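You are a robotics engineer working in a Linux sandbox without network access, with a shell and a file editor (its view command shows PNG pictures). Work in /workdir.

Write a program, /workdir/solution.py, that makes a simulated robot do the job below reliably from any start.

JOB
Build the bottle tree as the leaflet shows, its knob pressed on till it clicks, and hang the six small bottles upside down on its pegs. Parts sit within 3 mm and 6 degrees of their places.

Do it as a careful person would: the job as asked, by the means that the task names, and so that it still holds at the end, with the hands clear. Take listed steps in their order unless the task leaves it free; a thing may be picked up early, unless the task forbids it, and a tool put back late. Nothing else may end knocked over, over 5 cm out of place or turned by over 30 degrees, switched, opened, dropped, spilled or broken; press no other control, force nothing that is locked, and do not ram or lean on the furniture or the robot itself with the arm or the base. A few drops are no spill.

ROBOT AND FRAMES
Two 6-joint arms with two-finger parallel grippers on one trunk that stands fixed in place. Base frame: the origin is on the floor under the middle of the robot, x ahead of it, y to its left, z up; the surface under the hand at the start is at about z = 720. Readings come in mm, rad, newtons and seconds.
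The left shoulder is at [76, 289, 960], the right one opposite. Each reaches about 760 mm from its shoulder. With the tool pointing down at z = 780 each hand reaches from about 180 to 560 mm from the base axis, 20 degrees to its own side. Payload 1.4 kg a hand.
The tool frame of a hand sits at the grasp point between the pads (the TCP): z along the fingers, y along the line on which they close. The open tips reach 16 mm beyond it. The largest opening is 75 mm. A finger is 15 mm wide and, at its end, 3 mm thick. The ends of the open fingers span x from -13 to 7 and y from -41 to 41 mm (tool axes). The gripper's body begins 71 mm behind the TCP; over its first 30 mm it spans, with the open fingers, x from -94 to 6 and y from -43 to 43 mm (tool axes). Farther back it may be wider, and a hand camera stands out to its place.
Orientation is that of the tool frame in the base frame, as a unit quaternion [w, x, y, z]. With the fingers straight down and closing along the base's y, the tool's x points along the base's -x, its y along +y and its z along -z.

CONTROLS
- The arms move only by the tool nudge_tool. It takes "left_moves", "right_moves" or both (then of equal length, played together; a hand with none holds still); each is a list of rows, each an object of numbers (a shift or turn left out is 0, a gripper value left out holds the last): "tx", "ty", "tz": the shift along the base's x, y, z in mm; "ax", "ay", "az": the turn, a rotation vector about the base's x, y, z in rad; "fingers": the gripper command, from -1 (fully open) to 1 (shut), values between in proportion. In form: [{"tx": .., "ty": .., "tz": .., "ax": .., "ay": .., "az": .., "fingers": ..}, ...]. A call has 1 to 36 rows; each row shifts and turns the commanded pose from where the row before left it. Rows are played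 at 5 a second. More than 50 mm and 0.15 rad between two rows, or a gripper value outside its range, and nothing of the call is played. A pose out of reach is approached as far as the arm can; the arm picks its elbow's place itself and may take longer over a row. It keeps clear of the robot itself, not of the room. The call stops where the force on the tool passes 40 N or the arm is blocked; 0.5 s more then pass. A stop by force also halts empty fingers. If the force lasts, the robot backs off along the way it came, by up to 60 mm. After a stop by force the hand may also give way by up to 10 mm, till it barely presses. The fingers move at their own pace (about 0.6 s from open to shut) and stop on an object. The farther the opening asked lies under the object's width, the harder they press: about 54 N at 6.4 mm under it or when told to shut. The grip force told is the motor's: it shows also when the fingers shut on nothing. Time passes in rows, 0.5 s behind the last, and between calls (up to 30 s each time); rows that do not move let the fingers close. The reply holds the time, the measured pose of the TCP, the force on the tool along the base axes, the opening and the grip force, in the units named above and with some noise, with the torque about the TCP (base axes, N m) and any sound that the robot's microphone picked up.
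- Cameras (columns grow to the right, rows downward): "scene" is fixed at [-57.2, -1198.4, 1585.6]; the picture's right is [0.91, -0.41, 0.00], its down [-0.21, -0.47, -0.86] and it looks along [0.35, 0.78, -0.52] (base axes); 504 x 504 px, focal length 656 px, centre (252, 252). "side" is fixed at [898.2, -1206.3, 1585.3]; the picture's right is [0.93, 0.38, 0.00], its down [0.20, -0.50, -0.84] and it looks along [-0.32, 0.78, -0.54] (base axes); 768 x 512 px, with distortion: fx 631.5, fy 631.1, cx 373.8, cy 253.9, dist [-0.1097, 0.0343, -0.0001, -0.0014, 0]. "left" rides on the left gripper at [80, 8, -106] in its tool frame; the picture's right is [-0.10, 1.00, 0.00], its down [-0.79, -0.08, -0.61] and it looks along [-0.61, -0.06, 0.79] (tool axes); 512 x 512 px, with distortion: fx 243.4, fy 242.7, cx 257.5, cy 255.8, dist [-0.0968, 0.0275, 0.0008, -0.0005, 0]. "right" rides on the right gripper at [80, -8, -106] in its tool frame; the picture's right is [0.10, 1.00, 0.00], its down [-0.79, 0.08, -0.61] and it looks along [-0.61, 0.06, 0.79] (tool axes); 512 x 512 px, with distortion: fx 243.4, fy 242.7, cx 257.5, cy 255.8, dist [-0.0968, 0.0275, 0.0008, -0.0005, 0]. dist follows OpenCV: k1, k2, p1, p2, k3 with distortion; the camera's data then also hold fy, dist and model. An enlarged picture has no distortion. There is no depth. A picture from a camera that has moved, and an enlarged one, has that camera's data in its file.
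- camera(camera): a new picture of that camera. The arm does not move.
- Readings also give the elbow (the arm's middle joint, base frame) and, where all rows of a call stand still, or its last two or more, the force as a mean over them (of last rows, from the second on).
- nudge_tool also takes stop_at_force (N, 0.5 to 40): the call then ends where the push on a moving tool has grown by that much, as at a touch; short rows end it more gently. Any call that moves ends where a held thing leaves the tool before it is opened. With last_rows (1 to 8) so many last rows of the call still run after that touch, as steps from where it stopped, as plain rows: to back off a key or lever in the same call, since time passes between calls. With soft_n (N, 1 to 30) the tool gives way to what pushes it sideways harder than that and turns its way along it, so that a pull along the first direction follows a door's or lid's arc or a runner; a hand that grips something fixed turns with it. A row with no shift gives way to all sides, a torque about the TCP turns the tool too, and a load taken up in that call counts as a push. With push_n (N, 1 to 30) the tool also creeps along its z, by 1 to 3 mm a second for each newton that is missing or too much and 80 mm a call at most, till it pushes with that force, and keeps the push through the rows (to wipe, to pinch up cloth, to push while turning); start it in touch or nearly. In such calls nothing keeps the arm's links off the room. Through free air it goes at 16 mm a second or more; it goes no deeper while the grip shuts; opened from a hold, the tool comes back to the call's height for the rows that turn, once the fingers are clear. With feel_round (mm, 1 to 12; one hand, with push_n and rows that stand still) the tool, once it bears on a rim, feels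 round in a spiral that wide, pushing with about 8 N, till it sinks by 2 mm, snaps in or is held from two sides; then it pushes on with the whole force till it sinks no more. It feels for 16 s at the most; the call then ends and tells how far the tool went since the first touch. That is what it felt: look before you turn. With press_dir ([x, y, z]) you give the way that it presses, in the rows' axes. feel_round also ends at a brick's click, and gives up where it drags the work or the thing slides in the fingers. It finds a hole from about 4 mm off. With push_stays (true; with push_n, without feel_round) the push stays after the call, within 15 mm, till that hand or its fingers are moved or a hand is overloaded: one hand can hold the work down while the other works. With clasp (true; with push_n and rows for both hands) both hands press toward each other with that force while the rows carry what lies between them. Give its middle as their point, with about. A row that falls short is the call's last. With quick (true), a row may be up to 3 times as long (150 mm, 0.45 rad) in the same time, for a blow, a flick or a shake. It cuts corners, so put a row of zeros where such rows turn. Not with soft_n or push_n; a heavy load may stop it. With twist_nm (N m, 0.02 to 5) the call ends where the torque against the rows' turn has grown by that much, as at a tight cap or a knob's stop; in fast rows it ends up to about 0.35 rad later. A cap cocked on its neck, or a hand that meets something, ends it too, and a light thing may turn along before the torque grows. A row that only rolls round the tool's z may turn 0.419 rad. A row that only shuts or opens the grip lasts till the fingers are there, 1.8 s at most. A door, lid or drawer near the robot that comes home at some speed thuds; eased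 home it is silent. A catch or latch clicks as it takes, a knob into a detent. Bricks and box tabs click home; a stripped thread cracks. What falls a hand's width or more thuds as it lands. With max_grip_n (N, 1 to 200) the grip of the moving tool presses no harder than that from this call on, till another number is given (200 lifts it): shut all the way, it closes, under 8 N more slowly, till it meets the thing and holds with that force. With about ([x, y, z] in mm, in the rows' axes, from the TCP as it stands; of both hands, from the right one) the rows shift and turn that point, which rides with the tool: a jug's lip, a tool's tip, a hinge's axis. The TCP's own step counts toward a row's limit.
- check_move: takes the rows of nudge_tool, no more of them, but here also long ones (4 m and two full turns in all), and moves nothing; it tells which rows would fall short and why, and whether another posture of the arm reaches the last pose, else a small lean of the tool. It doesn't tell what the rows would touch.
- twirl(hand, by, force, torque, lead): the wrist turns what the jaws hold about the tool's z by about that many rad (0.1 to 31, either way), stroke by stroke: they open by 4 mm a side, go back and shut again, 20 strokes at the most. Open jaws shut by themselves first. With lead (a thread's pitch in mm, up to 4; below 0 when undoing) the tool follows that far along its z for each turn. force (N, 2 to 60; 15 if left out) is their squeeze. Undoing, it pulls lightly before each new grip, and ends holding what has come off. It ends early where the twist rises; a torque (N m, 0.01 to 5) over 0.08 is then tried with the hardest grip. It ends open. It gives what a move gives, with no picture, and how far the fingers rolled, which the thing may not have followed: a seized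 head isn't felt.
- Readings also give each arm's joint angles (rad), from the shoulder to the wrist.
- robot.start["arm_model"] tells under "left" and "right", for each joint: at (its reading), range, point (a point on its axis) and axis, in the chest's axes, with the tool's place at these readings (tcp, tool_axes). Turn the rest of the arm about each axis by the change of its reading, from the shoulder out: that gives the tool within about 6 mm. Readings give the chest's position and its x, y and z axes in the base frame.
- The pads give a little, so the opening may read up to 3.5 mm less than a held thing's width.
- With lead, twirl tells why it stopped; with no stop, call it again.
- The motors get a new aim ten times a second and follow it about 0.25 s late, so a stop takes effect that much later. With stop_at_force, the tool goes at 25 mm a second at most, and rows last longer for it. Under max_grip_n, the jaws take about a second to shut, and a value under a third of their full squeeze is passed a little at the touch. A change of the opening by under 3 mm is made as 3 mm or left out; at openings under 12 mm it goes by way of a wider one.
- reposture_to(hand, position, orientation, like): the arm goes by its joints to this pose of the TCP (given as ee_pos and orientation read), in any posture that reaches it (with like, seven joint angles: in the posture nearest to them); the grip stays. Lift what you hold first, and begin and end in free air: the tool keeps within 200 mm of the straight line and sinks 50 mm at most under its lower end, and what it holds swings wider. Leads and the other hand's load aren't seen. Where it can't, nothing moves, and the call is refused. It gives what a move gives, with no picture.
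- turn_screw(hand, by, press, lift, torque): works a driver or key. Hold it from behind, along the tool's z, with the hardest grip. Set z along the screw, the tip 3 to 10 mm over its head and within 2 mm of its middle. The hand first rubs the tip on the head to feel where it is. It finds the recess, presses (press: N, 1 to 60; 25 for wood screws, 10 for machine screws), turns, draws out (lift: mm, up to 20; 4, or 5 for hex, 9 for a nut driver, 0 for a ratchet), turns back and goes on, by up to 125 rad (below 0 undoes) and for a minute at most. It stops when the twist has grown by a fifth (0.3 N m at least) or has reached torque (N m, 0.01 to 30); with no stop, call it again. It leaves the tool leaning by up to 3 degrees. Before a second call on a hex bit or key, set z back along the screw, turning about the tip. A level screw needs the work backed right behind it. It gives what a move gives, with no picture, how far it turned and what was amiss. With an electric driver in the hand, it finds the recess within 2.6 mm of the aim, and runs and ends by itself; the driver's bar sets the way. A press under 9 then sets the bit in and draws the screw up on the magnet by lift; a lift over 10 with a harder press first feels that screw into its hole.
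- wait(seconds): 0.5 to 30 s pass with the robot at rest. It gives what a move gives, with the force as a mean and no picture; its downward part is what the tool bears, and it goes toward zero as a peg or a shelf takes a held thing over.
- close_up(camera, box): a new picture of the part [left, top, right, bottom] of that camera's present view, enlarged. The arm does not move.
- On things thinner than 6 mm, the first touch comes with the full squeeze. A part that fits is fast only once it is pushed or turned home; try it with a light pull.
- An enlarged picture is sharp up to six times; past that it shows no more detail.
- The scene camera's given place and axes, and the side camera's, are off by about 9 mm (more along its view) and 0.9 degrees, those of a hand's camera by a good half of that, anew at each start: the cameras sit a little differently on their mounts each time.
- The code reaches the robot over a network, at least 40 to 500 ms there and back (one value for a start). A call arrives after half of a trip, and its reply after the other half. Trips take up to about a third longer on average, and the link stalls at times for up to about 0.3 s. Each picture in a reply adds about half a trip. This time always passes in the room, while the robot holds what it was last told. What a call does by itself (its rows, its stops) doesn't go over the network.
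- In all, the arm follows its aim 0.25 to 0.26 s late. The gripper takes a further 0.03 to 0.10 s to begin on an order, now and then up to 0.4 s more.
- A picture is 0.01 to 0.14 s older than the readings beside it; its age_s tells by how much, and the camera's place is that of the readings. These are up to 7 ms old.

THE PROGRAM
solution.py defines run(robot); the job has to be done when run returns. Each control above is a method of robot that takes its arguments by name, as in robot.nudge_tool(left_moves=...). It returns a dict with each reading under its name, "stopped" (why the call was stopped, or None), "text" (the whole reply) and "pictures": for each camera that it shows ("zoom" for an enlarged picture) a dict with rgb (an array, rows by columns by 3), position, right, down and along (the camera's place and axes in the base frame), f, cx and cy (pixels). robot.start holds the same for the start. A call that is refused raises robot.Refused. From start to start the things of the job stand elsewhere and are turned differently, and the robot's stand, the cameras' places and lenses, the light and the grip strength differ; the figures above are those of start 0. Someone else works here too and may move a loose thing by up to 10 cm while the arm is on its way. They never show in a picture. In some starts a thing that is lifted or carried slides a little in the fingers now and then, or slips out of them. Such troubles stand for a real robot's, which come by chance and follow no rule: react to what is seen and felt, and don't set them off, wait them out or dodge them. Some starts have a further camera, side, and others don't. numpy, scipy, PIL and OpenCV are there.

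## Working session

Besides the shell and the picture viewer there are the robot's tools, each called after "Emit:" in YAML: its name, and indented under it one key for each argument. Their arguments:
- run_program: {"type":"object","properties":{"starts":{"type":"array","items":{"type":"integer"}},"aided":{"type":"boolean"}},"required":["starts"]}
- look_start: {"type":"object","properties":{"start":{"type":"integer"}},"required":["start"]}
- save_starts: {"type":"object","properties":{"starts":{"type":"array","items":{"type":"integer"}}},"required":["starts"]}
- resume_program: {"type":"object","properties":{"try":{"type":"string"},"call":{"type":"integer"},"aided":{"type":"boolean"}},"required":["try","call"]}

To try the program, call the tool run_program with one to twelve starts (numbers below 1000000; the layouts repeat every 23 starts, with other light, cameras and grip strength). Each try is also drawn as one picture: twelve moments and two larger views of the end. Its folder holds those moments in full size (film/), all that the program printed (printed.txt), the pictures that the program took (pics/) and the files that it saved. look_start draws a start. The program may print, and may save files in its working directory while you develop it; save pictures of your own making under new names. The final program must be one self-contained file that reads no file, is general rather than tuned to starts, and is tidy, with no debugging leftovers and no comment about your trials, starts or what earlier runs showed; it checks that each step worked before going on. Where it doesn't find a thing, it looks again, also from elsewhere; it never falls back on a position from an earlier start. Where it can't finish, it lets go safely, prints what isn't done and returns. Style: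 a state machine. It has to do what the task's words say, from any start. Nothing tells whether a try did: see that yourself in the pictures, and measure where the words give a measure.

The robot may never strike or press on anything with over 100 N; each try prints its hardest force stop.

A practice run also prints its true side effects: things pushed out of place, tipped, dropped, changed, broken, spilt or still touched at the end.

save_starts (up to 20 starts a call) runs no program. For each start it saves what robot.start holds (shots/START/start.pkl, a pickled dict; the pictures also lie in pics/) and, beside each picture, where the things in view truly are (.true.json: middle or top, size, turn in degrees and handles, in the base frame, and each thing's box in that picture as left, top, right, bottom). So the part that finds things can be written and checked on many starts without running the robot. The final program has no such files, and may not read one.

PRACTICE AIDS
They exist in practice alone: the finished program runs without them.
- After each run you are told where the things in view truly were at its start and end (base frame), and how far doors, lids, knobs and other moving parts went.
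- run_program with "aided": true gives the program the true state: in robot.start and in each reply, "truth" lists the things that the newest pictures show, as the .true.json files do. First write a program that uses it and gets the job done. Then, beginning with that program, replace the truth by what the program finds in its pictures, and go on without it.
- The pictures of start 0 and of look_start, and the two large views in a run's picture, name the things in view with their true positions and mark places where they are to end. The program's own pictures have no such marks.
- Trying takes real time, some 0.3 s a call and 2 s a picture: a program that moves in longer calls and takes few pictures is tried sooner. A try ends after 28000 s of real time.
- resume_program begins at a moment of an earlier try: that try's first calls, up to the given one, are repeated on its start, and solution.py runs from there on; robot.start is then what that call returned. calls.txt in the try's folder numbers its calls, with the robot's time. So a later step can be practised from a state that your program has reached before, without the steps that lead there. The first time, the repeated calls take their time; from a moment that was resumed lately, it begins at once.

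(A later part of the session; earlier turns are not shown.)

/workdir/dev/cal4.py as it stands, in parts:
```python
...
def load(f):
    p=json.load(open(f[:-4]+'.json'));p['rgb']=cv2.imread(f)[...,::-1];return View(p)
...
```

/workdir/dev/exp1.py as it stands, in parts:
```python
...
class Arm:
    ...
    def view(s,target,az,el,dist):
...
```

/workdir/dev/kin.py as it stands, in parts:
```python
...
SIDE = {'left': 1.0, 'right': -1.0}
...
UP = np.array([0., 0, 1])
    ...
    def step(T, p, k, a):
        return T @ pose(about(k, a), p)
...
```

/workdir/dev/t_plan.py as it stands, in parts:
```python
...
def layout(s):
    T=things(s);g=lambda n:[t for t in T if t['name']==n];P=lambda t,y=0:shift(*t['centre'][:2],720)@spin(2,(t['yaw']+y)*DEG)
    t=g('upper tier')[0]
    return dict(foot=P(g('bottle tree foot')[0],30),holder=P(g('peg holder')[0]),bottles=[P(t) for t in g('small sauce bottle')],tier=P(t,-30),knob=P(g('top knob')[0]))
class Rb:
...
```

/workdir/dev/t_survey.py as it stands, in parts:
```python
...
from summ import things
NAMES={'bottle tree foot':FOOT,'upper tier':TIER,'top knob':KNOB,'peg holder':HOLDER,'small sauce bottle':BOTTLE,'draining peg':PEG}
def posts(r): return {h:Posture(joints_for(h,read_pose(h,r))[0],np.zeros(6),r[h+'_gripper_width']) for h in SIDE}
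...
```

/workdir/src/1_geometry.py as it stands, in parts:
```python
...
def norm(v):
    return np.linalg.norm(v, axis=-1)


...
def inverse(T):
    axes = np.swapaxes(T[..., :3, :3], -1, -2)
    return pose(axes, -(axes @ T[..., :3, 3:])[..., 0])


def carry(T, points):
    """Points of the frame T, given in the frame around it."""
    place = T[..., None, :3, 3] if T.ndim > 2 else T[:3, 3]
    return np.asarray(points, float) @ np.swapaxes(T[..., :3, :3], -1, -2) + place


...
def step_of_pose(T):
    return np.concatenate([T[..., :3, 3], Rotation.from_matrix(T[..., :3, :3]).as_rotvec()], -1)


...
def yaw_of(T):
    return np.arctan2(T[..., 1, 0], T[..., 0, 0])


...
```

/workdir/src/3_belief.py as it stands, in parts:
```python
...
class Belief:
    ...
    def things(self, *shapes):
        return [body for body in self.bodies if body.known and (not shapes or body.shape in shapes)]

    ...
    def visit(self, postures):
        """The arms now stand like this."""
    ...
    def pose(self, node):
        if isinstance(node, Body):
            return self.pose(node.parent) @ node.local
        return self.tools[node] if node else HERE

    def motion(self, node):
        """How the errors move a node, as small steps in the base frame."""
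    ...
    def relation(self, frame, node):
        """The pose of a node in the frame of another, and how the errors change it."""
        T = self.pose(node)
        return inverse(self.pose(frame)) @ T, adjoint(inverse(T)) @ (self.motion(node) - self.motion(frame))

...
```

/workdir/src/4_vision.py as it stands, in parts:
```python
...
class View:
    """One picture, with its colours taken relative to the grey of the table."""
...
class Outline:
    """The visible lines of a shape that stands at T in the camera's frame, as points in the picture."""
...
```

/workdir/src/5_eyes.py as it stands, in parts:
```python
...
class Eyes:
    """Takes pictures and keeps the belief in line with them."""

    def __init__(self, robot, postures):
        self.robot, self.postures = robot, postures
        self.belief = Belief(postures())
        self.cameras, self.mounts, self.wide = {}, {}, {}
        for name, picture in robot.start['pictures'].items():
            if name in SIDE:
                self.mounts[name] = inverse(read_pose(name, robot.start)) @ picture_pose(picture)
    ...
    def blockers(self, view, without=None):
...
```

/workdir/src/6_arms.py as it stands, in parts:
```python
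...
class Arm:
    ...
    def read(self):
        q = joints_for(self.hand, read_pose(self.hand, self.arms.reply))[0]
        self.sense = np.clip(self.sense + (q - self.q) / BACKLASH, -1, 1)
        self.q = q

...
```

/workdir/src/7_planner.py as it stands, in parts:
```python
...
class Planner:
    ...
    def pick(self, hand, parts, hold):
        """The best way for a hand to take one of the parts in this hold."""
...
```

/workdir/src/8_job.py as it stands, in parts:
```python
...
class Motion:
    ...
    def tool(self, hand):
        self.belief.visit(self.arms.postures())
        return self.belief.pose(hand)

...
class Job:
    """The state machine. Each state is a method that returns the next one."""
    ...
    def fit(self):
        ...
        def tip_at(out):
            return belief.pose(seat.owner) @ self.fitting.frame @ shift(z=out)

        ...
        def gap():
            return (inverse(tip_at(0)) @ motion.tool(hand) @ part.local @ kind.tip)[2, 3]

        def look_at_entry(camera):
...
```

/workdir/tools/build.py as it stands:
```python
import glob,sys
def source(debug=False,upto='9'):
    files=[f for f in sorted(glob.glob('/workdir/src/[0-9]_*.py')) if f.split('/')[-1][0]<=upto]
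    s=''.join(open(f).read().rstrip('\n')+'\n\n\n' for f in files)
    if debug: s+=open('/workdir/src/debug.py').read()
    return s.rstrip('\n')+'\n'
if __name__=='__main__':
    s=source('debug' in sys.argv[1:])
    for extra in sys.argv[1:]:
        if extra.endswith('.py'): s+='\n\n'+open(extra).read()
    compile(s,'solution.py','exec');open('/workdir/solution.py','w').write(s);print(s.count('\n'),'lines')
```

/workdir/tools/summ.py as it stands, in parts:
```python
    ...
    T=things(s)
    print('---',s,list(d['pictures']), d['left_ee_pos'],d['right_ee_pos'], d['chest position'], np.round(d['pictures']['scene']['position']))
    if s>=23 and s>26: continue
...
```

```bash
cd /workdir && cat > src/debug.py <<'E'
# ------------------------------------------------------------------------ development only
import os, pickle, time, traceback, sys
np.set_printoptions(precision=1, suppress=True, linewidth=200)
_G = globals()
_LOG = [None]
OVERLAYS = True
RESUME = None
STOP_AT = None


def log(*a):
    if _LOG[0] is None:
        _LOG[0] = open('log.txt', 'w')
    print(*a, file=_LOG[0], flush=True)


def _named():
    names = {k: v for k, v in _G.items() if isinstance(v, (type, Shape))}
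    for s, k in KINDS.items():
        names['kind:' + s.name] = k
    return names


def save_job(job, path):
    ids = {id(v): k for k, v in _named().items()}
    ids[id(job.arms.robot)] = 'robot'

    class P(pickle.Pickler):
        def persistent_id(self, o):
            return ids.get(id(o))
    with open(path, 'wb') as f:
        P(f, 4).dump(job)


def load_job(path, robot):
    names = {**_named(), 'robot': robot}

    class U(pickle.Unpickler):
        def persistent_load(self, k):
            return names[k]
    return U(open(path, 'rb')).load()


View.__getstate__ = lambda s: {**s.__dict__, 'cache': {}}
STANDARD = ('t:', 'left', 'right', 'chest', 'truth')


class Tap:
    def __init__(self, robot, first=0):
        self._r, self.start, self.Refused, self.n = robot, robot.start, robot.Refused, first
        self.replies, self.truth, self.last = {0: robot.start}, {}, robot.start

    def __getattr__(self, name):
        f = getattr(self._r, name)

        def call(**kw):
            self.n += 1
            try:
                reply = f(**kw)
            except self.Refused as e:
                log(f'  #{self.n} {name} REFUSED {e}')
                self.replies[self.n] = ('refused', str(e))
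                raise
            self.replies[self.n] = {**reply, 'call': (name, kw), 'pictures': {
                k: {a: b for a, b in p.items() if a != 'rgb'} for k, p in reply.get('pictures', {}).items()}}
            if 'left_ee_pos' in reply:
                self.last = reply
                hands = [h for h in SIDE if h + '_moves' in kw or kw.get('hand') == h] or list(SIDE)
                extra = [l[:170] for l in reply['text'].split('\n') if l.strip() and not l.startswith(STANDARD)]
                log(f'  #{self.n} t{reply["t"]:.0f} {name[:5]}', *[
                    f'{h[0]}{len(kw.get(h + "_moves", ()))} p{np.array(reply[h + "_ee_pos"])} F{np.array(reply[h + "_wrist_force"])}'
                    f' w{reply[h + "_gripper_width"]} g{reply[h + "_grip_force"]}' for h in hands], *extra)
            elif reply.get('truth'):
                self.truth = reply['truth']
            return reply
        return call


def overlay(eyes, view, k=1.0, bodies=None):
    B = eyes.belief
    B.visit(view.postures)
    im = cv2.resize(np.ascontiguousarray(view.rgb[..., ::-1]), None, fx=k, fy=k, interpolation=cv2.INTER_CUBIC)
    for b in bodies or B.things():
        o = Outline(view, b.shape, B.relation(eyes.cameras[view.camera], b)[0], eyes.blockers(view, b))
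        for p, pl in zip(o.pixels, o.plain):
            cv2.circle(im, tuple(int(v) for v in ((p + .5) * k - .5) * 16), 11, (0, 255, 255) if pl else (255, 255, 0), -1, cv2.LINE_AA, 4)
    return im


def label(B, b):
    return b.shape.name.split()[-1][:4] + str([x for x in B.bodies if x.shape is b.shape].index(b))


TRUE_NAMES = {'bottle tree foot': FOOT, 'upper tier': TIER, 'top knob': KNOB, 'peg holder': HOLDER,
              'small sauce bottle': BOTTLE, 'draining peg': PEG}


def truth_error(tap, B, b):
    c = carry(B.pose(b), b.shape.middle * UP)
    near = [t for t in tap.truth or () if TRUE_NAMES.get(t['name']) is b.shape]
    if not near:
        return ''
    e = min((c - t['centre'] for t in near), key=norm)
    return 'e(%.0f,%.0f,%.0f)' % tuple(e)


def patch(cls, name):
    def deco(f):
        old = getattr(cls, name)
        setattr(cls, name, lambda *a, **k: f(old, *a, **k))
    return deco


@patch(Eyes, 'observe')
def _observe(old, self, view, bodies, *a, **k):
    B = self.belief
    before = {b: B.pose(b) for b in bodies}
    result = old(self, view, bodies, *a, **k)
    if view is not None and len(bodies) > 1 or (view is not None and view.focal[0] > 700):
        n = self.robot.n
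        log(f'  #{n} look {view.camera} f{view.focal[0]:.0f}', *[
            f'{label(B, b)}:q{f.quality:.2f}' + (f's{f.surprise:.0f}' if f.surprise > 8 else '')
            + (f'd{d:.0f}' if (d := norm(carry(B.pose(b), b.shape.middle) - carry(before[b], b.shape.middle))) > 1.5 else '')
            + (truth_error(self.robot, B, b) if b.parent in SIDE or b.shape is FOOT else '')
            for b, f in result.items()])
        if OVERLAYS:
            os.makedirs('ov', exist_ok=True)
            cv2.imwrite(f'ov/{n:03d}.jpg', overlay(self, view, bodies=bodies), [cv2.IMWRITE_JPEG_QUALITY, 92])
    return result


@patch(Eyes, 'find')
def _find(old, self, body, *a, **k):
    ok = old(self, body, *a, **k)
    T = self.belief.pose(body)
    log('  find', label(self.belief, body), ok, T[:3, 3], 'yaw %.0f up %.2f' % (yaw_of(T) / DEG, T[2, 2]))
    return ok


@patch(Motion, 'trim')
def _trim(old, self, hand, goal, frame, *a, **k):
    def miss():
        return step_of_pose(inverse(goal) @ self.tool(hand) @ frame) * [1, 1, 1, 1 / DEG, 1 / DEG, 1 / DEG]
    before = miss()
    result = old(self, hand, goal, frame, *a, **k)
    log('  trim', before, '->', miss())
    return result


def run(robot):
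    tap, t0 = Tap(robot, RESUME[1] if RESUME else 0), time.process_time()
    if RESUME:
        job = load_job(f'/workdir/runs/{RESUME[0]}/snap/{RESUME[1]:03d}.pkl', tap)
        state = getattr(job, job.debug_state)
    else:
        job = Job(tap)
        state = job.survey
    os.makedirs('snap', exist_ok=True)
    names = []
    try:
        while state:
            job.debug_state = state.__name__
            if not os.path.exists(f'snap/{tap.n:03d}.pkl'):
                save_job(job, f'snap/{tap.n:03d}.pkl')
            what = ''
            if getattr(job, 'pick', None) and state.__name__ in ('fetch', 'turn'):
                what = f'{job.pick.hand} {label(job.belief, job.pick.part)}'
            log(f'== {state.__name__} @{tap.n} t{tap.last["t"]:.0f} cpu{time.process_time() - t0:.0f}', what)
            names.append(state.__name__)
            if STOP_AT and STOP_AT(job, names):
                break
            state = job.step(state) if hasattr(job, 'step') else state()
    except Exception:
        log(traceback.format_exc())
        print('ERROR', traceback.format_exc()[-400:])
    finally:
        pickle.dump(tap.replies, open('replies.pkl', 'wb'))
        print(f'calls {tap.n} t {tap.last["t"]:.0f} cpu {time.process_time() - t0:.0f}', {n: names.count(n) for n in dict.fromkeys(names)})
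E
python - <<'E'
p='/workdir/src/8_job.py';s=open(p).read()
s=s.replace("""            return (inverse(tip_at(0)) @ motion.tool(hand) @ part.local @ kind.tip)[2, 3]
""","""            miss = step_of_pose(inverse(tip_at(0)) @ motion.tool(hand) @ part.local @ kind.tip)
            log('  gap', miss * [1, 1, 1, 1 / DEG, 1 / DEG, 1 / DEG])
            return miss[2]
""")
open(p,'w').write(s)
E
python tools/build.py debug
```

```text
1958 lines
```

Emit:
run_program:
  starts: [0,4,6,16]
  aided: true

```text
start 0: the program ran to its end; ended at 422 s after 213 calls; force stops 0; side effects: bt bottle4 is still touched; picture: runs/012_start0/film.png
truly, at the start (base frame, mm): bottle tree foot middle [429.0, -71.0, 785.0], turned -94.0 degrees; upper tier middle [678.0, 439.0, 768.0], turned 0.0 degrees; draining peg middle [327.0, 248.0, 785.0], turned -89.0 degrees; small sauce bottle middle [641.0, -126.0, 800.0], turned 43.0 degrees; draining peg middle [377.0, 249.0, 785.0], turned -89.0 degrees; small sauce bottle middle [473.0, -391.0, 800.0], turned 170.0 degrees; draining peg middle [328.0, 198.0, 785.0], turned -89.0 degrees; small sauce bottle middle [674.0, -347.0, 800.0], turned 139.0 degrees; draining peg middle [378.0, 199.0, 785.0], turned -89.0 degrees; small sauce bottle middle [395.0, -287.0, 800.0], turned 154.0 degrees; draining peg middle [329.0, 148.0, 785.0], turned -89.0 degrees; small sauce bottle middle [489.0, -278.0, 800.0], turned -141.0 degrees; draining peg middle [379.0, 149.0, 785.0], turned -89.0 degrees; small sauce bottle middle [618.0, -531.0, 800.0], turned 17.0 degrees; top knob middle [648.0, 152.0, 738.0], turned 50.0 degrees; peg holder middle [353.0, 199.0, 740.0], turned -89.0 degrees
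truly, at the end (base frame, mm): bottle tree foot middle [528.0, -93.0, 785.0], turned -30.0 degrees; upper tier middle [534.0, -84.0, 878.0], turned -29.0 degrees; draining peg middle [565.0, -167.0, 933.0], turned -132.0 degrees; small sauce bottle middle [684.0, -131.0, 800.0], turned 37.0 degrees; draining peg middle [549.0, -37.0, 734.0], turned 39.0 degrees; small sauce bottle middle [473.0, -391.0, 800.0], turned 170.0 degrees; draining peg middle [448.0, -102.0, 936.0], turned -33.0 degrees; small sauce bottle middle [674.0, -347.0, 800.0], turned 139.0 degrees; draining peg middle [494.0, -35.0, 817.0], turned -40.0 degrees; small sauce bottle middle [395.0, -287.0, 800.0], turned 154.0 degrees; draining peg middle [595.0, -93.0, 817.0], turned -90.0 degrees; small sauce bottle middle [376.0, 245.0, 885.0], turned -156.0 degrees; draining peg middle [479.0, -163.0, 827.0], turned -73.0 degrees; small sauce bottle middle [618.0, -531.0, 800.0], turned 17.0 degrees; top knob middle [528.0, -93.0, 933.0], turned 108.0 degrees; peg holder middle [355.0, 197.0, 740.0], turned -89.0 degrees
ERROR solution.py", line 1611, in take
    motion.travel(hand, motion.joints(hand, belief.pose(part) @ pick.grasp @ shift(z=-BACK_OFF)), pick.hold.opening)
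                        ~~~~~~~~~~~~~^^^^^^^^^^^^^^^^^^^^^^^^^^^^^^^^^^^^^^^^^^^^^^^^^^^^^^^^^^^
  File "solution.py", line 1514, in joints
    raise Setback(f'the {hand} hand cannot reach there')
<run_path>.Setback: the left hand cannot reach there

calls 213 t 422 cpu 45 {'survey': 1, 'choose': 10, 'fetch': 9, 'fit': 8, 'turn': 1, 'hand_over': 1}

start 4: the program ran to its end; ended at 293 s after 179 calls; force stops 0; side effects: none; picture: runs/012_start4/film.png
truly, at the start (base frame, mm): bottle tree foot middle [453.0, -14.0, 785.0], turned -179.0 degrees; upper tier middle [487.0, 266.0, 768.0], turned 165.0 degrees; draining peg middle [306.0, 266.0, 785.0], turned -95.0 degrees; small sauce bottle middle [466.0, -332.0, 800.0], turned -110.0 degrees; draining peg middle [356.0, 261.0, 785.0], turned -95.0 degrees; small sauce bottle middle [765.0, -338.0, 800.0], turned 100.0 degrees; draining peg middle [301.0, 216.0, 785.0], turned -95.0 degrees; small sauce bottle middle [382.0, -416.0, 800.0], turned -43.0 degrees; draining peg middle [351.0, 211.0, 785.0], turned -95.0 degrees; small sauce bottle middle [588.0, -209.0, 800.0], turned 56.0 degrees; draining peg middle [297.0, 166.0, 785.0], turned -95.0 degrees; small sauce bottle middle [740.0, -215.0, 800.0], turned -85.0 degrees; draining peg middle [347.0, 161.0, 785.0], turned -95.0 degrees; small sauce bottle middle [486.0, -470.0, 800.0], turned 96.0 degrees; top knob middle [532.0, 381.0, 738.0], turned 101.0 degrees; peg holder middle [326.0, 213.0, 740.0], turned -95.0 degrees
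truly, at the end (base frame, mm): bottle tree foot middle [458.0, -27.0, 785.0], turned -179.0 degrees; upper tier middle [640.0, -184.0, 764.0], turned 175.0 degrees; draining peg middle [306.0, 265.0, 785.0], turned -95.0 degrees; small sauce bottle middle [466.0, -333.0, 800.0], turned -110.0 degrees; draining peg middle [536.0, -299.0, 728.0], turned 92.0 degrees; small sauce bottle middle [765.0, -338.0, 800.0], turned 100.0 degrees; draining peg middle [413.0, -2.0, 769.0], turned -77.0 degrees; small sauce bottle middle [382.0, -416.0, 800.0], turned -43.0 degrees; draining peg middle [458.0, 40.0, 817.0], turned -71.0 degrees; small sauce bottle middle [587.0, -212.0, 800.0], turned 56.0 degrees; draining peg middle [517.0, -60.0, 817.0], turned -142.0 degrees; small sauce bottle middle [740.0, -215.0, 800.0], turned -85.0 degrees; draining peg middle [400.0, -61.0, 817.0], turned 174.0 degrees; small sauce bottle middle [486.0, -470.0, 800.0], turned 96.0 degrees; top knob middle [369.0, 18.0, 744.0], turned 62.0 degrees; peg holder middle [327.0, 213.0, 740.0], turned -95.0 degrees
ERROR e "solution.py", line 1952, in run
    state = job.step(state) if hasattr(job, 'step') else state()
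                                                         ~~~~~^^
  File "solution.py", line 1694, in turn
    self.take(pick)
    ~~~~~~~~~^^^^^^
  File "solution.py", line 1614, in take
    raise Setback(f'the {part.shape.name} is not where it was')
<run_path>.Setback: the knob is not where it was

calls 179 t 292 cpu 42 {'survey': 1, 'choose': 8, 'fetch': 7, 'fit': 7, 'turn': 1}

start 6: the program ran to its end; ended at 259 s after 162 calls; force stops 0; side effects: none; picture: runs/012_start6/film.png
truly, at the start (base frame, mm): bottle tree foot middle [501.0, 58.0, 785.0], turned 87.0 degrees; upper tier middle [581.0, 341.0, 768.0], turned -8.0 degrees; draining peg middle [399.0, 347.0, 785.0], turned -71.0 degrees; small sauce bottle middle [497.0, -144.0, 800.0], turned -127.0 degrees; draining peg middle [447.0, 363.0, 785.0], turned -71.0 degrees; small sauce bottle middle [510.0, -298.0, 800.0], turned -24.0 degrees; draining peg middle [415.0, 300.0, 785.0], turned -71.0 degrees; small sauce bottle middle [691.0, -73.0, 800.0], turned 151.0 degrees; draining peg middle [463.0, 316.0, 785.0], turned -71.0 degrees; small sauce bottle middle [522.0, -405.0, 800.0], turned 79.0 degrees; draining peg middle [431.0, 252.0, 785.0], turned -71.0 degrees; small sauce bottle middle [420.0, -413.0, 800.0], turned -111.0 degrees; draining peg middle [479.0, 268.0, 785.0], turned -71.0 degrees; small sauce bottle middle [684.0, -288.0, 800.0], turned 50.0 degrees; top knob middle [494.0, 512.0, 738.0], turned -105.0 degrees; peg holder middle [439.0, 308.0, 740.0], turned -71.0 degrees
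truly, at the end (base frame, mm): bottle tree foot middle [516.0, 50.0, 785.0], turned 119.0 degrees; upper tier middle [516.0, 61.0, 878.0], turned 0.0 degrees; draining peg middle [400.0, 348.0, 785.0], turned -70.0 degrees; small sauce bottle middle [497.0, -144.0, 800.0], turned -127.0 degrees; draining peg middle [448.0, 364.0, 785.0], turned -70.0 degrees; small sauce bottle middle [510.0, -298.0, 800.0], turned -24.0 degrees; draining peg middle [559.0, 84.0, 734.0], turned 77.0 degrees; small sauce bottle middle [691.0, -73.0, 800.0], turned 151.0 degrees; draining peg middle [509.0, 112.0, 734.0], turned 104.0 degrees; small sauce bottle middle [522.0, -405.0, 800.0], turned 79.0 degrees; draining peg middle [458.0, 85.0, 817.0], turned -31.0 degrees; small sauce bottle middle [420.0, -413.0, 800.0], turned -111.0 degrees; draining peg middle [515.0, -17.0, 817.0], turned -144.0 degrees; small sauce bottle middle [684.0, -288.0, 800.0], turned 50.0 degrees; top knob middle [516.0, 50.0, 933.0], turned -110.0 degrees; peg holder middle [441.0, 309.0, 740.0], turned -70.0 degrees
ERROR e "solution.py", line 1952, in run
    state = job.step(state) if hasattr(job, 'step') else state()
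                                                         ~~~~~^^
  File "solution.py", line 1710, in fetch
    self.take(pick)
    ~~~~~~~~~^^^^^^
  File "solution.py", line 1614, in take
    raise Setback(f'the {part.shape.name} is not where it was')
<run_path>.Setback: the peg is not where it was

calls 162 t 259 cpu 36 {'survey': 1, 'choose': 8, 'fetch': 7, 'fit': 6, 'turn': 1}

start 16: the program ran to its end; ended at 277 s after 185 calls; force stops 0; side effects: none; picture: runs/012_start16/film.png
truly, at the start (base frame, mm): bottle tree foot middle [477.0, -14.0, 785.0], turned -93.0 degrees; upper tier middle [650.0, 220.0, 768.0], turned 37.0 degrees; draining peg middle [445.0, 296.0, 785.0], turned -74.0 degrees; small sauce bottle middle [445.0, -236.0, 800.0], turned -86.0 degrees; draining peg middle [493.0, 310.0, 785.0], turned -74.0 degrees; small sauce bottle middle [659.0, -174.0, 800.0], turned 79.0 degrees; draining peg middle [459.0, 248.0, 785.0], turned -74.0 degrees; small sauce bottle middle [592.0, -254.0, 800.0], turned 15.0 degrees; draining peg middle [507.0, 262.0, 785.0], turned -74.0 degrees; small sauce bottle middle [733.0, -288.0, 800.0], turned -48.0 degrees; draining peg middle [472.0, 200.0, 785.0], turned -74.0 degrees; small sauce bottle middle [474.0, -338.0, 800.0], turned -147.0 degrees; draining peg middle [520.0, 214.0, 785.0], turned -74.0 degrees; small sauce bottle middle [654.0, -389.0, 800.0], turned -67.0 degrees; top knob middle [562.0, 414.0, 738.0], turned 178.0 degrees; peg holder middle [483.0, 255.0, 740.0], turned -74.0 degrees
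truly, at the end (base frame, mm): bottle tree foot middle [483.0, -6.0, 785.0], turned -92.0 degrees; upper tier middle [561.0, -210.0, 748.0], turned -37.0 degrees; draining peg middle [456.0, -78.0, 733.0], turned 41.0 degrees; small sauce bottle middle [445.0, -236.0, 800.0], turned -86.0 degrees; draining peg middle [492.0, 308.0, 785.0], turned -73.0 degrees; small sauce bottle middle [663.0, -175.0, 800.0], turned 81.0 degrees; draining peg middle [515.0, -65.0, 817.0], turned -125.0 degrees; small sauce bottle middle [593.0, -256.0, 800.0], turned 15.0 degrees; draining peg middle [429.0, 12.0, 734.0], turned 121.0 degrees; small sauce bottle middle [733.0, -288.0, 800.0], turned -48.0 degrees; draining peg middle [518.0, 52.0, 817.0], turned -85.0 degrees; small sauce bottle middle [474.0, -338.0, 800.0], turned -147.0 degrees; draining peg middle [416.0, -4.0, 817.0], turned -162.0 degrees; small sauce bottle middle [654.0, -389.0, 800.0], turned -67.0 degrees; top knob middle [337.0, 140.0, 738.0], turned -12.0 degrees; peg holder middle [483.0, 252.0, 740.0], turned -73.0 degrees
ERROR e "solution.py", line 1952, in run
    state = job.step(state) if hasattr(job, 'step') else state()
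                                                         ~~~~~^^
  File "solution.py", line 1694, in turn
    self.take(pick)
    ~~~~~~~~~^^^^^^
  File "solution.py", line 1614, in take
    raise Setback(f'the {part.shape.name} is not where it was')
<run_path>.Setback: the knob is not where it was

calls 185 t 277 cpu 41 {'survey': 1, 'choose': 8, 'fetch': 7, 'fit': 7, 'turn': 1}
```

```bash
cd /workdir/runs/012_start0 && ls && sed -n 1,125p log.txt | cut -c1-260
```

```text
calls.txt
film
film.png
log.txt
ov
pics
printed.txt
replies.pkl
snap
solution.py
== survey @0 t0 cpu0 
  #1 t1 repos l0 p[ 275.3  184.  1069.3] F[-0.6 -0.7  2.5] w74.9 g0.0
  #2 t3 repos r0 p[ 273.2 -180.8 1069.7] F[0.  0.6 2.4] w74.9 g0.0
  #5 t7 nudge l9 p[ 327.9  251.4 1031.8] F[ 3.9 -0.7  3.1] w74.9 g0.2
  #6 t10 nudge r8 p[ 326.8 -251.  1031.5] F[ 3.4 -0.6  3.6] w74.9 g0.1
  #9 t14 nudge l9 p[ 350.8  348.  1044.2] F[-3.9 -1.8 -5.2] w74.9 g0.1
  #10 t17 nudge r9 p[ 352.3 -349.  1044.1] F[-4.8  2.2 -4.8] w74.9 g0.0
  find foot0 True [435.1 -67.8 720. ] yaw 56 up 1.00
  find hold0 True [360.5 197.6 720. ] yaw 92 up 1.00
  find tier0 True [683.5 428.6 720. ] yaw 90 up 1.00
  find bott0 True [ 649.1 -125.7  720. ] yaw -0 up 1.00
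  find bott1 True [ 683.6 -347.6  720. ] yaw 0 up 1.00
  find bott2 True [ 627.1 -532.1  720. ] yaw 0 up 1.00
  find bott3 True [ 482.5 -391.9  720. ] yaw -0 up 1.00
  find bott4 True [ 404.5 -289.4  720. ] yaw -0 up 1.00
  find bott5 True [ 499.  -279.8  720. ] yaw -0 up 1.00
  find knob0 True [658.1 152.1 720. ] yaw -0 up 1.00
== choose @14 t17 cpu18 
== fetch @14 t17 cpu18 left tier0
  #15 t39 nudge r8 p[ 292.2 -326.6 1017.4] F[3.3 0.6 3. ] w74.9 g0.1
  #16 t43 nudge l12 p[623.7 402.2 843.6] F[-8.   0.6  0.9] w63.0 g0.0
  #17 look left f243 tier0:q0.91
  #18 t46 nudge l7 p[676.6 425.3 805.7] F[-10.6  -1.6   0.6] w63.0 g0.0
  #20 t48 nudge l2 p[675.  427.7 804.6] F[-6.6 -1.   2.5] w63.0 g0.1
  trim [-3.5 -2.9 -2.6  0.5 -0.2  0.3] -> [-2.6  0.2 -1.7 -0.6 -0.3 -0.2]
  #21 t50 nudge l1 p[673.9 428.8 800.4] F[0.2 0.4 1.6] w47.2 g53.9
  #22 t52 nudge l7 p[671.  427.6 840.5] F[-0.4  0.  -4.8] w47.2 g53.7
== fit @22 t52 cpu18 
  #23 t58 nudge l20 p[429.1 -59.4 949.4] F[-5.7  5.6 -3.9] w47.2 g54.1
  #24 look left f243 foot0:q0.90s14e(8,-1,-1) tier0:q0.84d569e(-3,0,1) bott0:q0.97 bott1:q1.00 bott3:q0.98 bott4:q0.98
  #25 look right f1383 foot0:q0.75s11e(9,-1,-1) tier0:q0.92d6e(-2,-0,-0)
  #26 t62 nudge l6 p[427.6 -65.2 937. ] F[1.  0.6 1.8] w47.2 g54.1
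  #27 look left f584 foot0:q0.82e(9,-1,-1) tier0:q0.94d4e(-2,0,0)
  #28 t64 nudge l2 p[430.9 -67.  938.4] F[-3.   2.8  0.1] w47.2 g54.1
  #29 t66 nudge l2 p[429.9 -65.4 936.6] F[-0.1  0.2 -2.1] w47.2 g53.9
  trim [-2.2  1.7  1.6  0.3 -0.1 -0.2] -> [ 0.1  0.8  1.3  0.4 -0.5 -0.4]
  #30 look left f577 foot0:q0.92e(9,-1,-1) tier0:q0.93d2e(-3,1,0)
  #31 t68 nudge l5 p[430.9 -64.7 921.4] F[ 0.2 -0.2  1. ] w47.2 g53.9
  gap [-0.6  0.7 10.6  0.1  0.1  0. ]
  #32 t70 nudge l5 p[429.2 -66.4 910.4] F[0.8 0.  3.4] w47.2 g54.5
  gap [-0.2  0.9 -0.2  0.1  0.  -0.1]
  #33 t73 nudge l10 p[429.8 -67.7 910. ] F[-3.2  4.8  4.7] w47.2 g53.5
  gap [-0.2 -3.1 -0.4 -0.9 -0.2 -0.4]
  #34 t75 nudge l2 p[430.4 -67.3 910.8] F[-1.6  1.9  2.6] w47.2 g54.3
  #35 t76 nudge l1 p[430.5 -67.2 910.9] F[ 0.2 -0.5 -0.7] w61.9 g0.0
  #36 t78 nudge l7 p[409.4 -21.2 961.8] F[ 5.4 -5.3  0.9] w61.9 g0.1
  #37 look left f243 foot0:q0.88e(9,-0,-1) tier0:q0.88 bott0:q0.97 bott1:q0.97 bott2:q0.86 bott3:q0.73 bott4:q0.92
== choose @37 t78 cpu20 
== fetch @37 t78 cpu20 left knob0
  #38 t83 nudge l12 p[612.4 163.  805.5] F[-9.8  2.7  0.3] w65.1 g0.1
  #39 look left f243 knob0:q0.99 bott0:q1.00
  #40 t86 nudge l7 p[650.2 151.4 752.5] F[-13.2   3.3   2.5] w65.1 g0.1
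  #41 look left f820 knob0:q0.92
  #42 t88 nudge l2 p[649.3 153.  748.6] F[-9.5  1.4  2.1] w65.1 g0.1
  trim [-3.5  0.1 -3.4  0.  -0.6 -0.3] -> [-0.3 -0.3 -0.9  0.1 -0.2 -0.2]
  #43 t90 nudge l1 p[648.7 152.4 746.3] F[-7.2  1.5  1.7] w38.8 g54.0
  #44 t93 nudge l7 p[649.  153.6 797.4] F[-1.4  0.1 -3.5] w38.8 g54.0
== fit @44 t93 cpu21 
  #45 t97 nudge l15 p[430.5 -72.8 984.2] F[-3.9  3.8 -1. ] w38.8 g54.6
  #46 look left f243 foot0:q0.92e(9,-1,-1) tier0:q0.79 knob0:q0.86d368e(9,-0,0) bott0:q0.96 bott1:q1.00 bott2:q0.93 bott3:q0.91 bott4:q0.97 bott5:q0.89
  #47 look right f1388 tier0:q0.91s13
  #48 t101 nudge l7 p[434.9 -68.4 960.3] F[ 7.  -8.   2.7] w38.8 g54.5
  #49 look left f576 tier0:q0.91 knob0:q0.89e(9,0,0)
  #50 t103 nudge l2 p[433.4 -67.3 958.5] F[ 2.1 -0.5 -0.4] w38.8 g53.9
  trim [ 1.5  0.4  0.6 -0.2 -0.4 -0.2] -> [-0.6  0.7 -0.9 -0.2  0.2 -0. ]
  #51 look left f580 foot0:q1.00e(9,-1,-1) tier0:q0.91 knob0:q0.87e(9,-0,1)
  #52 t106 nudge l5 p[432.  -69.8 952.7] F[ 3.2 -3.8  7.9] w38.8 g54.2
  gap [ 0.3 -0.4 10.  -0.4 -0.2  0.4]
  #53 t108 nudge l5 p[432.  -69.9 951.9] F[ 1.9 -0.6 10.6] w38.8 g54.2
  gap [ 0.5 -0.4  9.3 -0.3 -0.5  0.3]
  #54 t111 nudge l12 p[431.9 -69.8 941.1] F[-4.6  4.1  4.2] w38.8 g53.8 heard: snap
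  gap [ 0.3 -0.3 -0.8 -0.2 -0.4  0.1]
  #55 t113 nudge l2 p[431.8 -69.7 942.2] F[-1.2  1.7  1.6] w38.8 g53.8
  #56 t114 nudge l1 p[432.  -69.5 942.3] F[-0.3  0.5 -0.6] w53.9 g0.1
  #57 t116 nudge l7 p[ 406.8  -36.8 1002.5] F[ 5.2 -5.5  2.6] w53.9 g0.1
  #58 look left f243 foot0:q0.93e(10,-1,-1) tier0:q0.89 knob0:q1.00 bott0:q0.93 bott1:q0.95 bott3:q0.87 bott4:q0.97 bott5:q0.82
== choose @58 t116 cpu22 
== fetch @58 t116 cpu23 right peg1
  #59 t122 nudge l13 p[ 292.5  328.2 1020.3] F[ 3.1 -0.3  2.5] w74.9 g0.1
  #60 t126 nudge r16 p[302.2  92.1 842.2] F[-2.5 -5.7  0.4] w38.8 g0.0
  #61 look right f243 foot0:q1.00s16e(10,0,-1) hold0:q0.99s9 peg0:q0.41 peg1:q0.62 peg2:q0.90 peg3:q0.74 peg4:q0.93
  #62 t129 nudge r7 p[333.4 144.5 815.4] F[-4.5 -6.1  1.3] w38.8 g0.1
  #63 look right f428 hold0:q0.94s34 peg1:q0.97s10d2
  #64 t132 nudge r2 p[337.5 139.  813.9] F[-1.7 -2.7 -1.3] w38.8 g0.0
  trim [-2.6  6.2 -1.1 -0.4 -1.  -0.2] -> [ 0.1  0.1 -1.9  0.1 -0.4 -0.5]
  #65 t133 nudge r1 p[337.1 138.  813.1] F[-2.4 -2.   0.6] w14.0 g54.1
  #66 t135 nudge r7 p[337.5 138.  862.3] F[ 0.4 -0.7 -3.9] w14.0 g54.2
== fit @66 t135 cpu24 
  #67 t141 nudge r21 p[ 480.4 -183.8  882.1] F[-7.  -0.3 -0.2] w14.0 g54.0
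  #68 look right f243 foot0:q0.89e(11,1,-1) tier0:q0.82 peg1:q0.91d348e(14,1,-1) bott0:q0.95 bott1:q0.84 bott5:q0.85s14
  #69 look left f1328 foot0:q0.92e(11,1,-1) tier0:q0.80
  #70 t146 nudge r7 p[ 477.1 -169.4  866. ] F[ 0.9 -2.   2.4] w14.0 g54.6
  #71 look right f592 foot0:q0.93e(11,1,-1) tier0:q0.91 peg1:q0.91e(13,2,-1)
  #72 t148 nudge r2 p[ 474.4 -170.5  864.9] F[ 0.3 -0.7 -1.1] w14.0 g54.2
  trim [ 3.9 -0.4  3.9 -0.4 -1.1  0.1] -> [ 0.3  0.2  2.1 -0.1 -0.4 -0.3]
  #73 look right f604 foot0:q0.95e(11,1,-1) tier0:q0.92 peg1:q0.88e(14,2,-1)
  #74 t151 nudge r6 p[ 472.9 -161.7  854.2] F[ 0.4 -1.1  3. ] w14.0 g53.7
  gap [ 3.1 -0.9 22.1 -0.4 -0.7  0. ]
  #75 t153 nudge r7 p[ 467.2 -150.1  836.7] F[ 0.3 -1.3  3. ] w14.0 g53.9
  gap [ 2.9 -0.9  0.2 -0.2 -0.5  0.2]
  #76 t156 nudge r10 p[ 467.3 -148.3  835.6] F[-2.2 -2.8  3.8] w14.0 g54.0
  gap [ 4.6 -0.2 -1.5  0.  -1.1  0.8]
  #77 t158 nudge r2 p[ 467.6 -148.4  836. ] F[ 0.6 -0.7  0.2] w14.0 g53.9
  #78 t159 nudge r1 p[ 467.6 -148.5  836. ] F[ 1.2 -0.9 -0.1] w29.0 g0.3
  #79 t161 nudge r7 p[ 435.4 -178.9  891.6] F[ 6.   1.7 -0.8] w29.0 g0.1
  #80 look right f243 foot0:q0.89e(11,0,-0) tier0:q0.88d2 knob0:q0.74d2 peg1:q0.87s9 bott0:q0.91 bott1:q0.70 bott4:q0.92 bott5:q0.84
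== choose @80 t161 cpu26 
== fetch @80 t161 cpu26 left peg0
  #81 t166 nudge r10 p[ 290.6 -328.  1017.5] F[ 0.3  1.9 -3.4] w74.9 g0.0
  #82 t169 nudge l11 p[346.2 151.5 870.6] F[0.2 1.5 2.8] w38.8 g0.1
  #83 look left f243 foot0:q0.80e(11,1,-0) hold0:q0.99 tier0:q0.81 knob0:q0.81 peg0:q0.83 peg2:q0.64 peg3:q1.00 peg4:q0.84 peg5:q1.00 bott0:q0.83
  #84 t173 nudge l7 p[382.4 153.1 814.1] F[-4.8  1.5  0.1] w38.8 g0.0
  #85 look left f507 hold0:q0.98 peg0:q0.89
  trim [ 0.5  0.7  0.8  0.1  0.2 -0.3] -> [ 0.5  0.7  0.8  0.1  0.2 -0.3]
  #86 t175 nudge l1 p[383.6 152.3 814.4] F[-5.5  1.1  1.7] w13.6 g53.6
  #87 t177 nudge l7 p[383.5 151.9 869.7] F[-0.4  0.4 -4.1] w13.6 g54.1
== fit @87 t177 cpu27 
  #88 t182 nudge l19 p[314.2 -55.9 881.4] F[-3.9  4.5  0.3] w13.6 g54.1
  #89 look left f243 foot0:q0.84e(10,1,-0) tier0:q0.90 knob0:q0.65 peg0:q0.92s9d218e(11,-1,-2) bott0:q0.92 bott2:q0.83 bott3:q0.90 bott4:q0.80 bott5:q0.89
  #90 look right f1331 foot0:q0.86s17e(10,1,-0) tier0:q0.82 peg0:q0.79d6e(9,2,2)
  #91 t187 nudge l7 p[330.1 -63.7 863.6] F[-4.5  4.6  1.1] w13.6 g53.7
  #92 look left f764 foot0:q0.86e(10,1,-0) tier0:q0.92 peg0:q0.96d4e(9,1,2)
  #93 t190 nudge l2 p[329.3 -65.6 864.5] F[-1.2  1.9 -0.4] w13.6 g54.2
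  trim [-1.7  1.6 -0.6  1.8  0.7  1.2] -> [ 0.1 -0.1 -0.1  1.3  0.1 -0.7]
  #94 look left f763 foot0:q0.87e(10,1,-0) tier0:q0.93 peg0:q0.98e(9,1,2)
```

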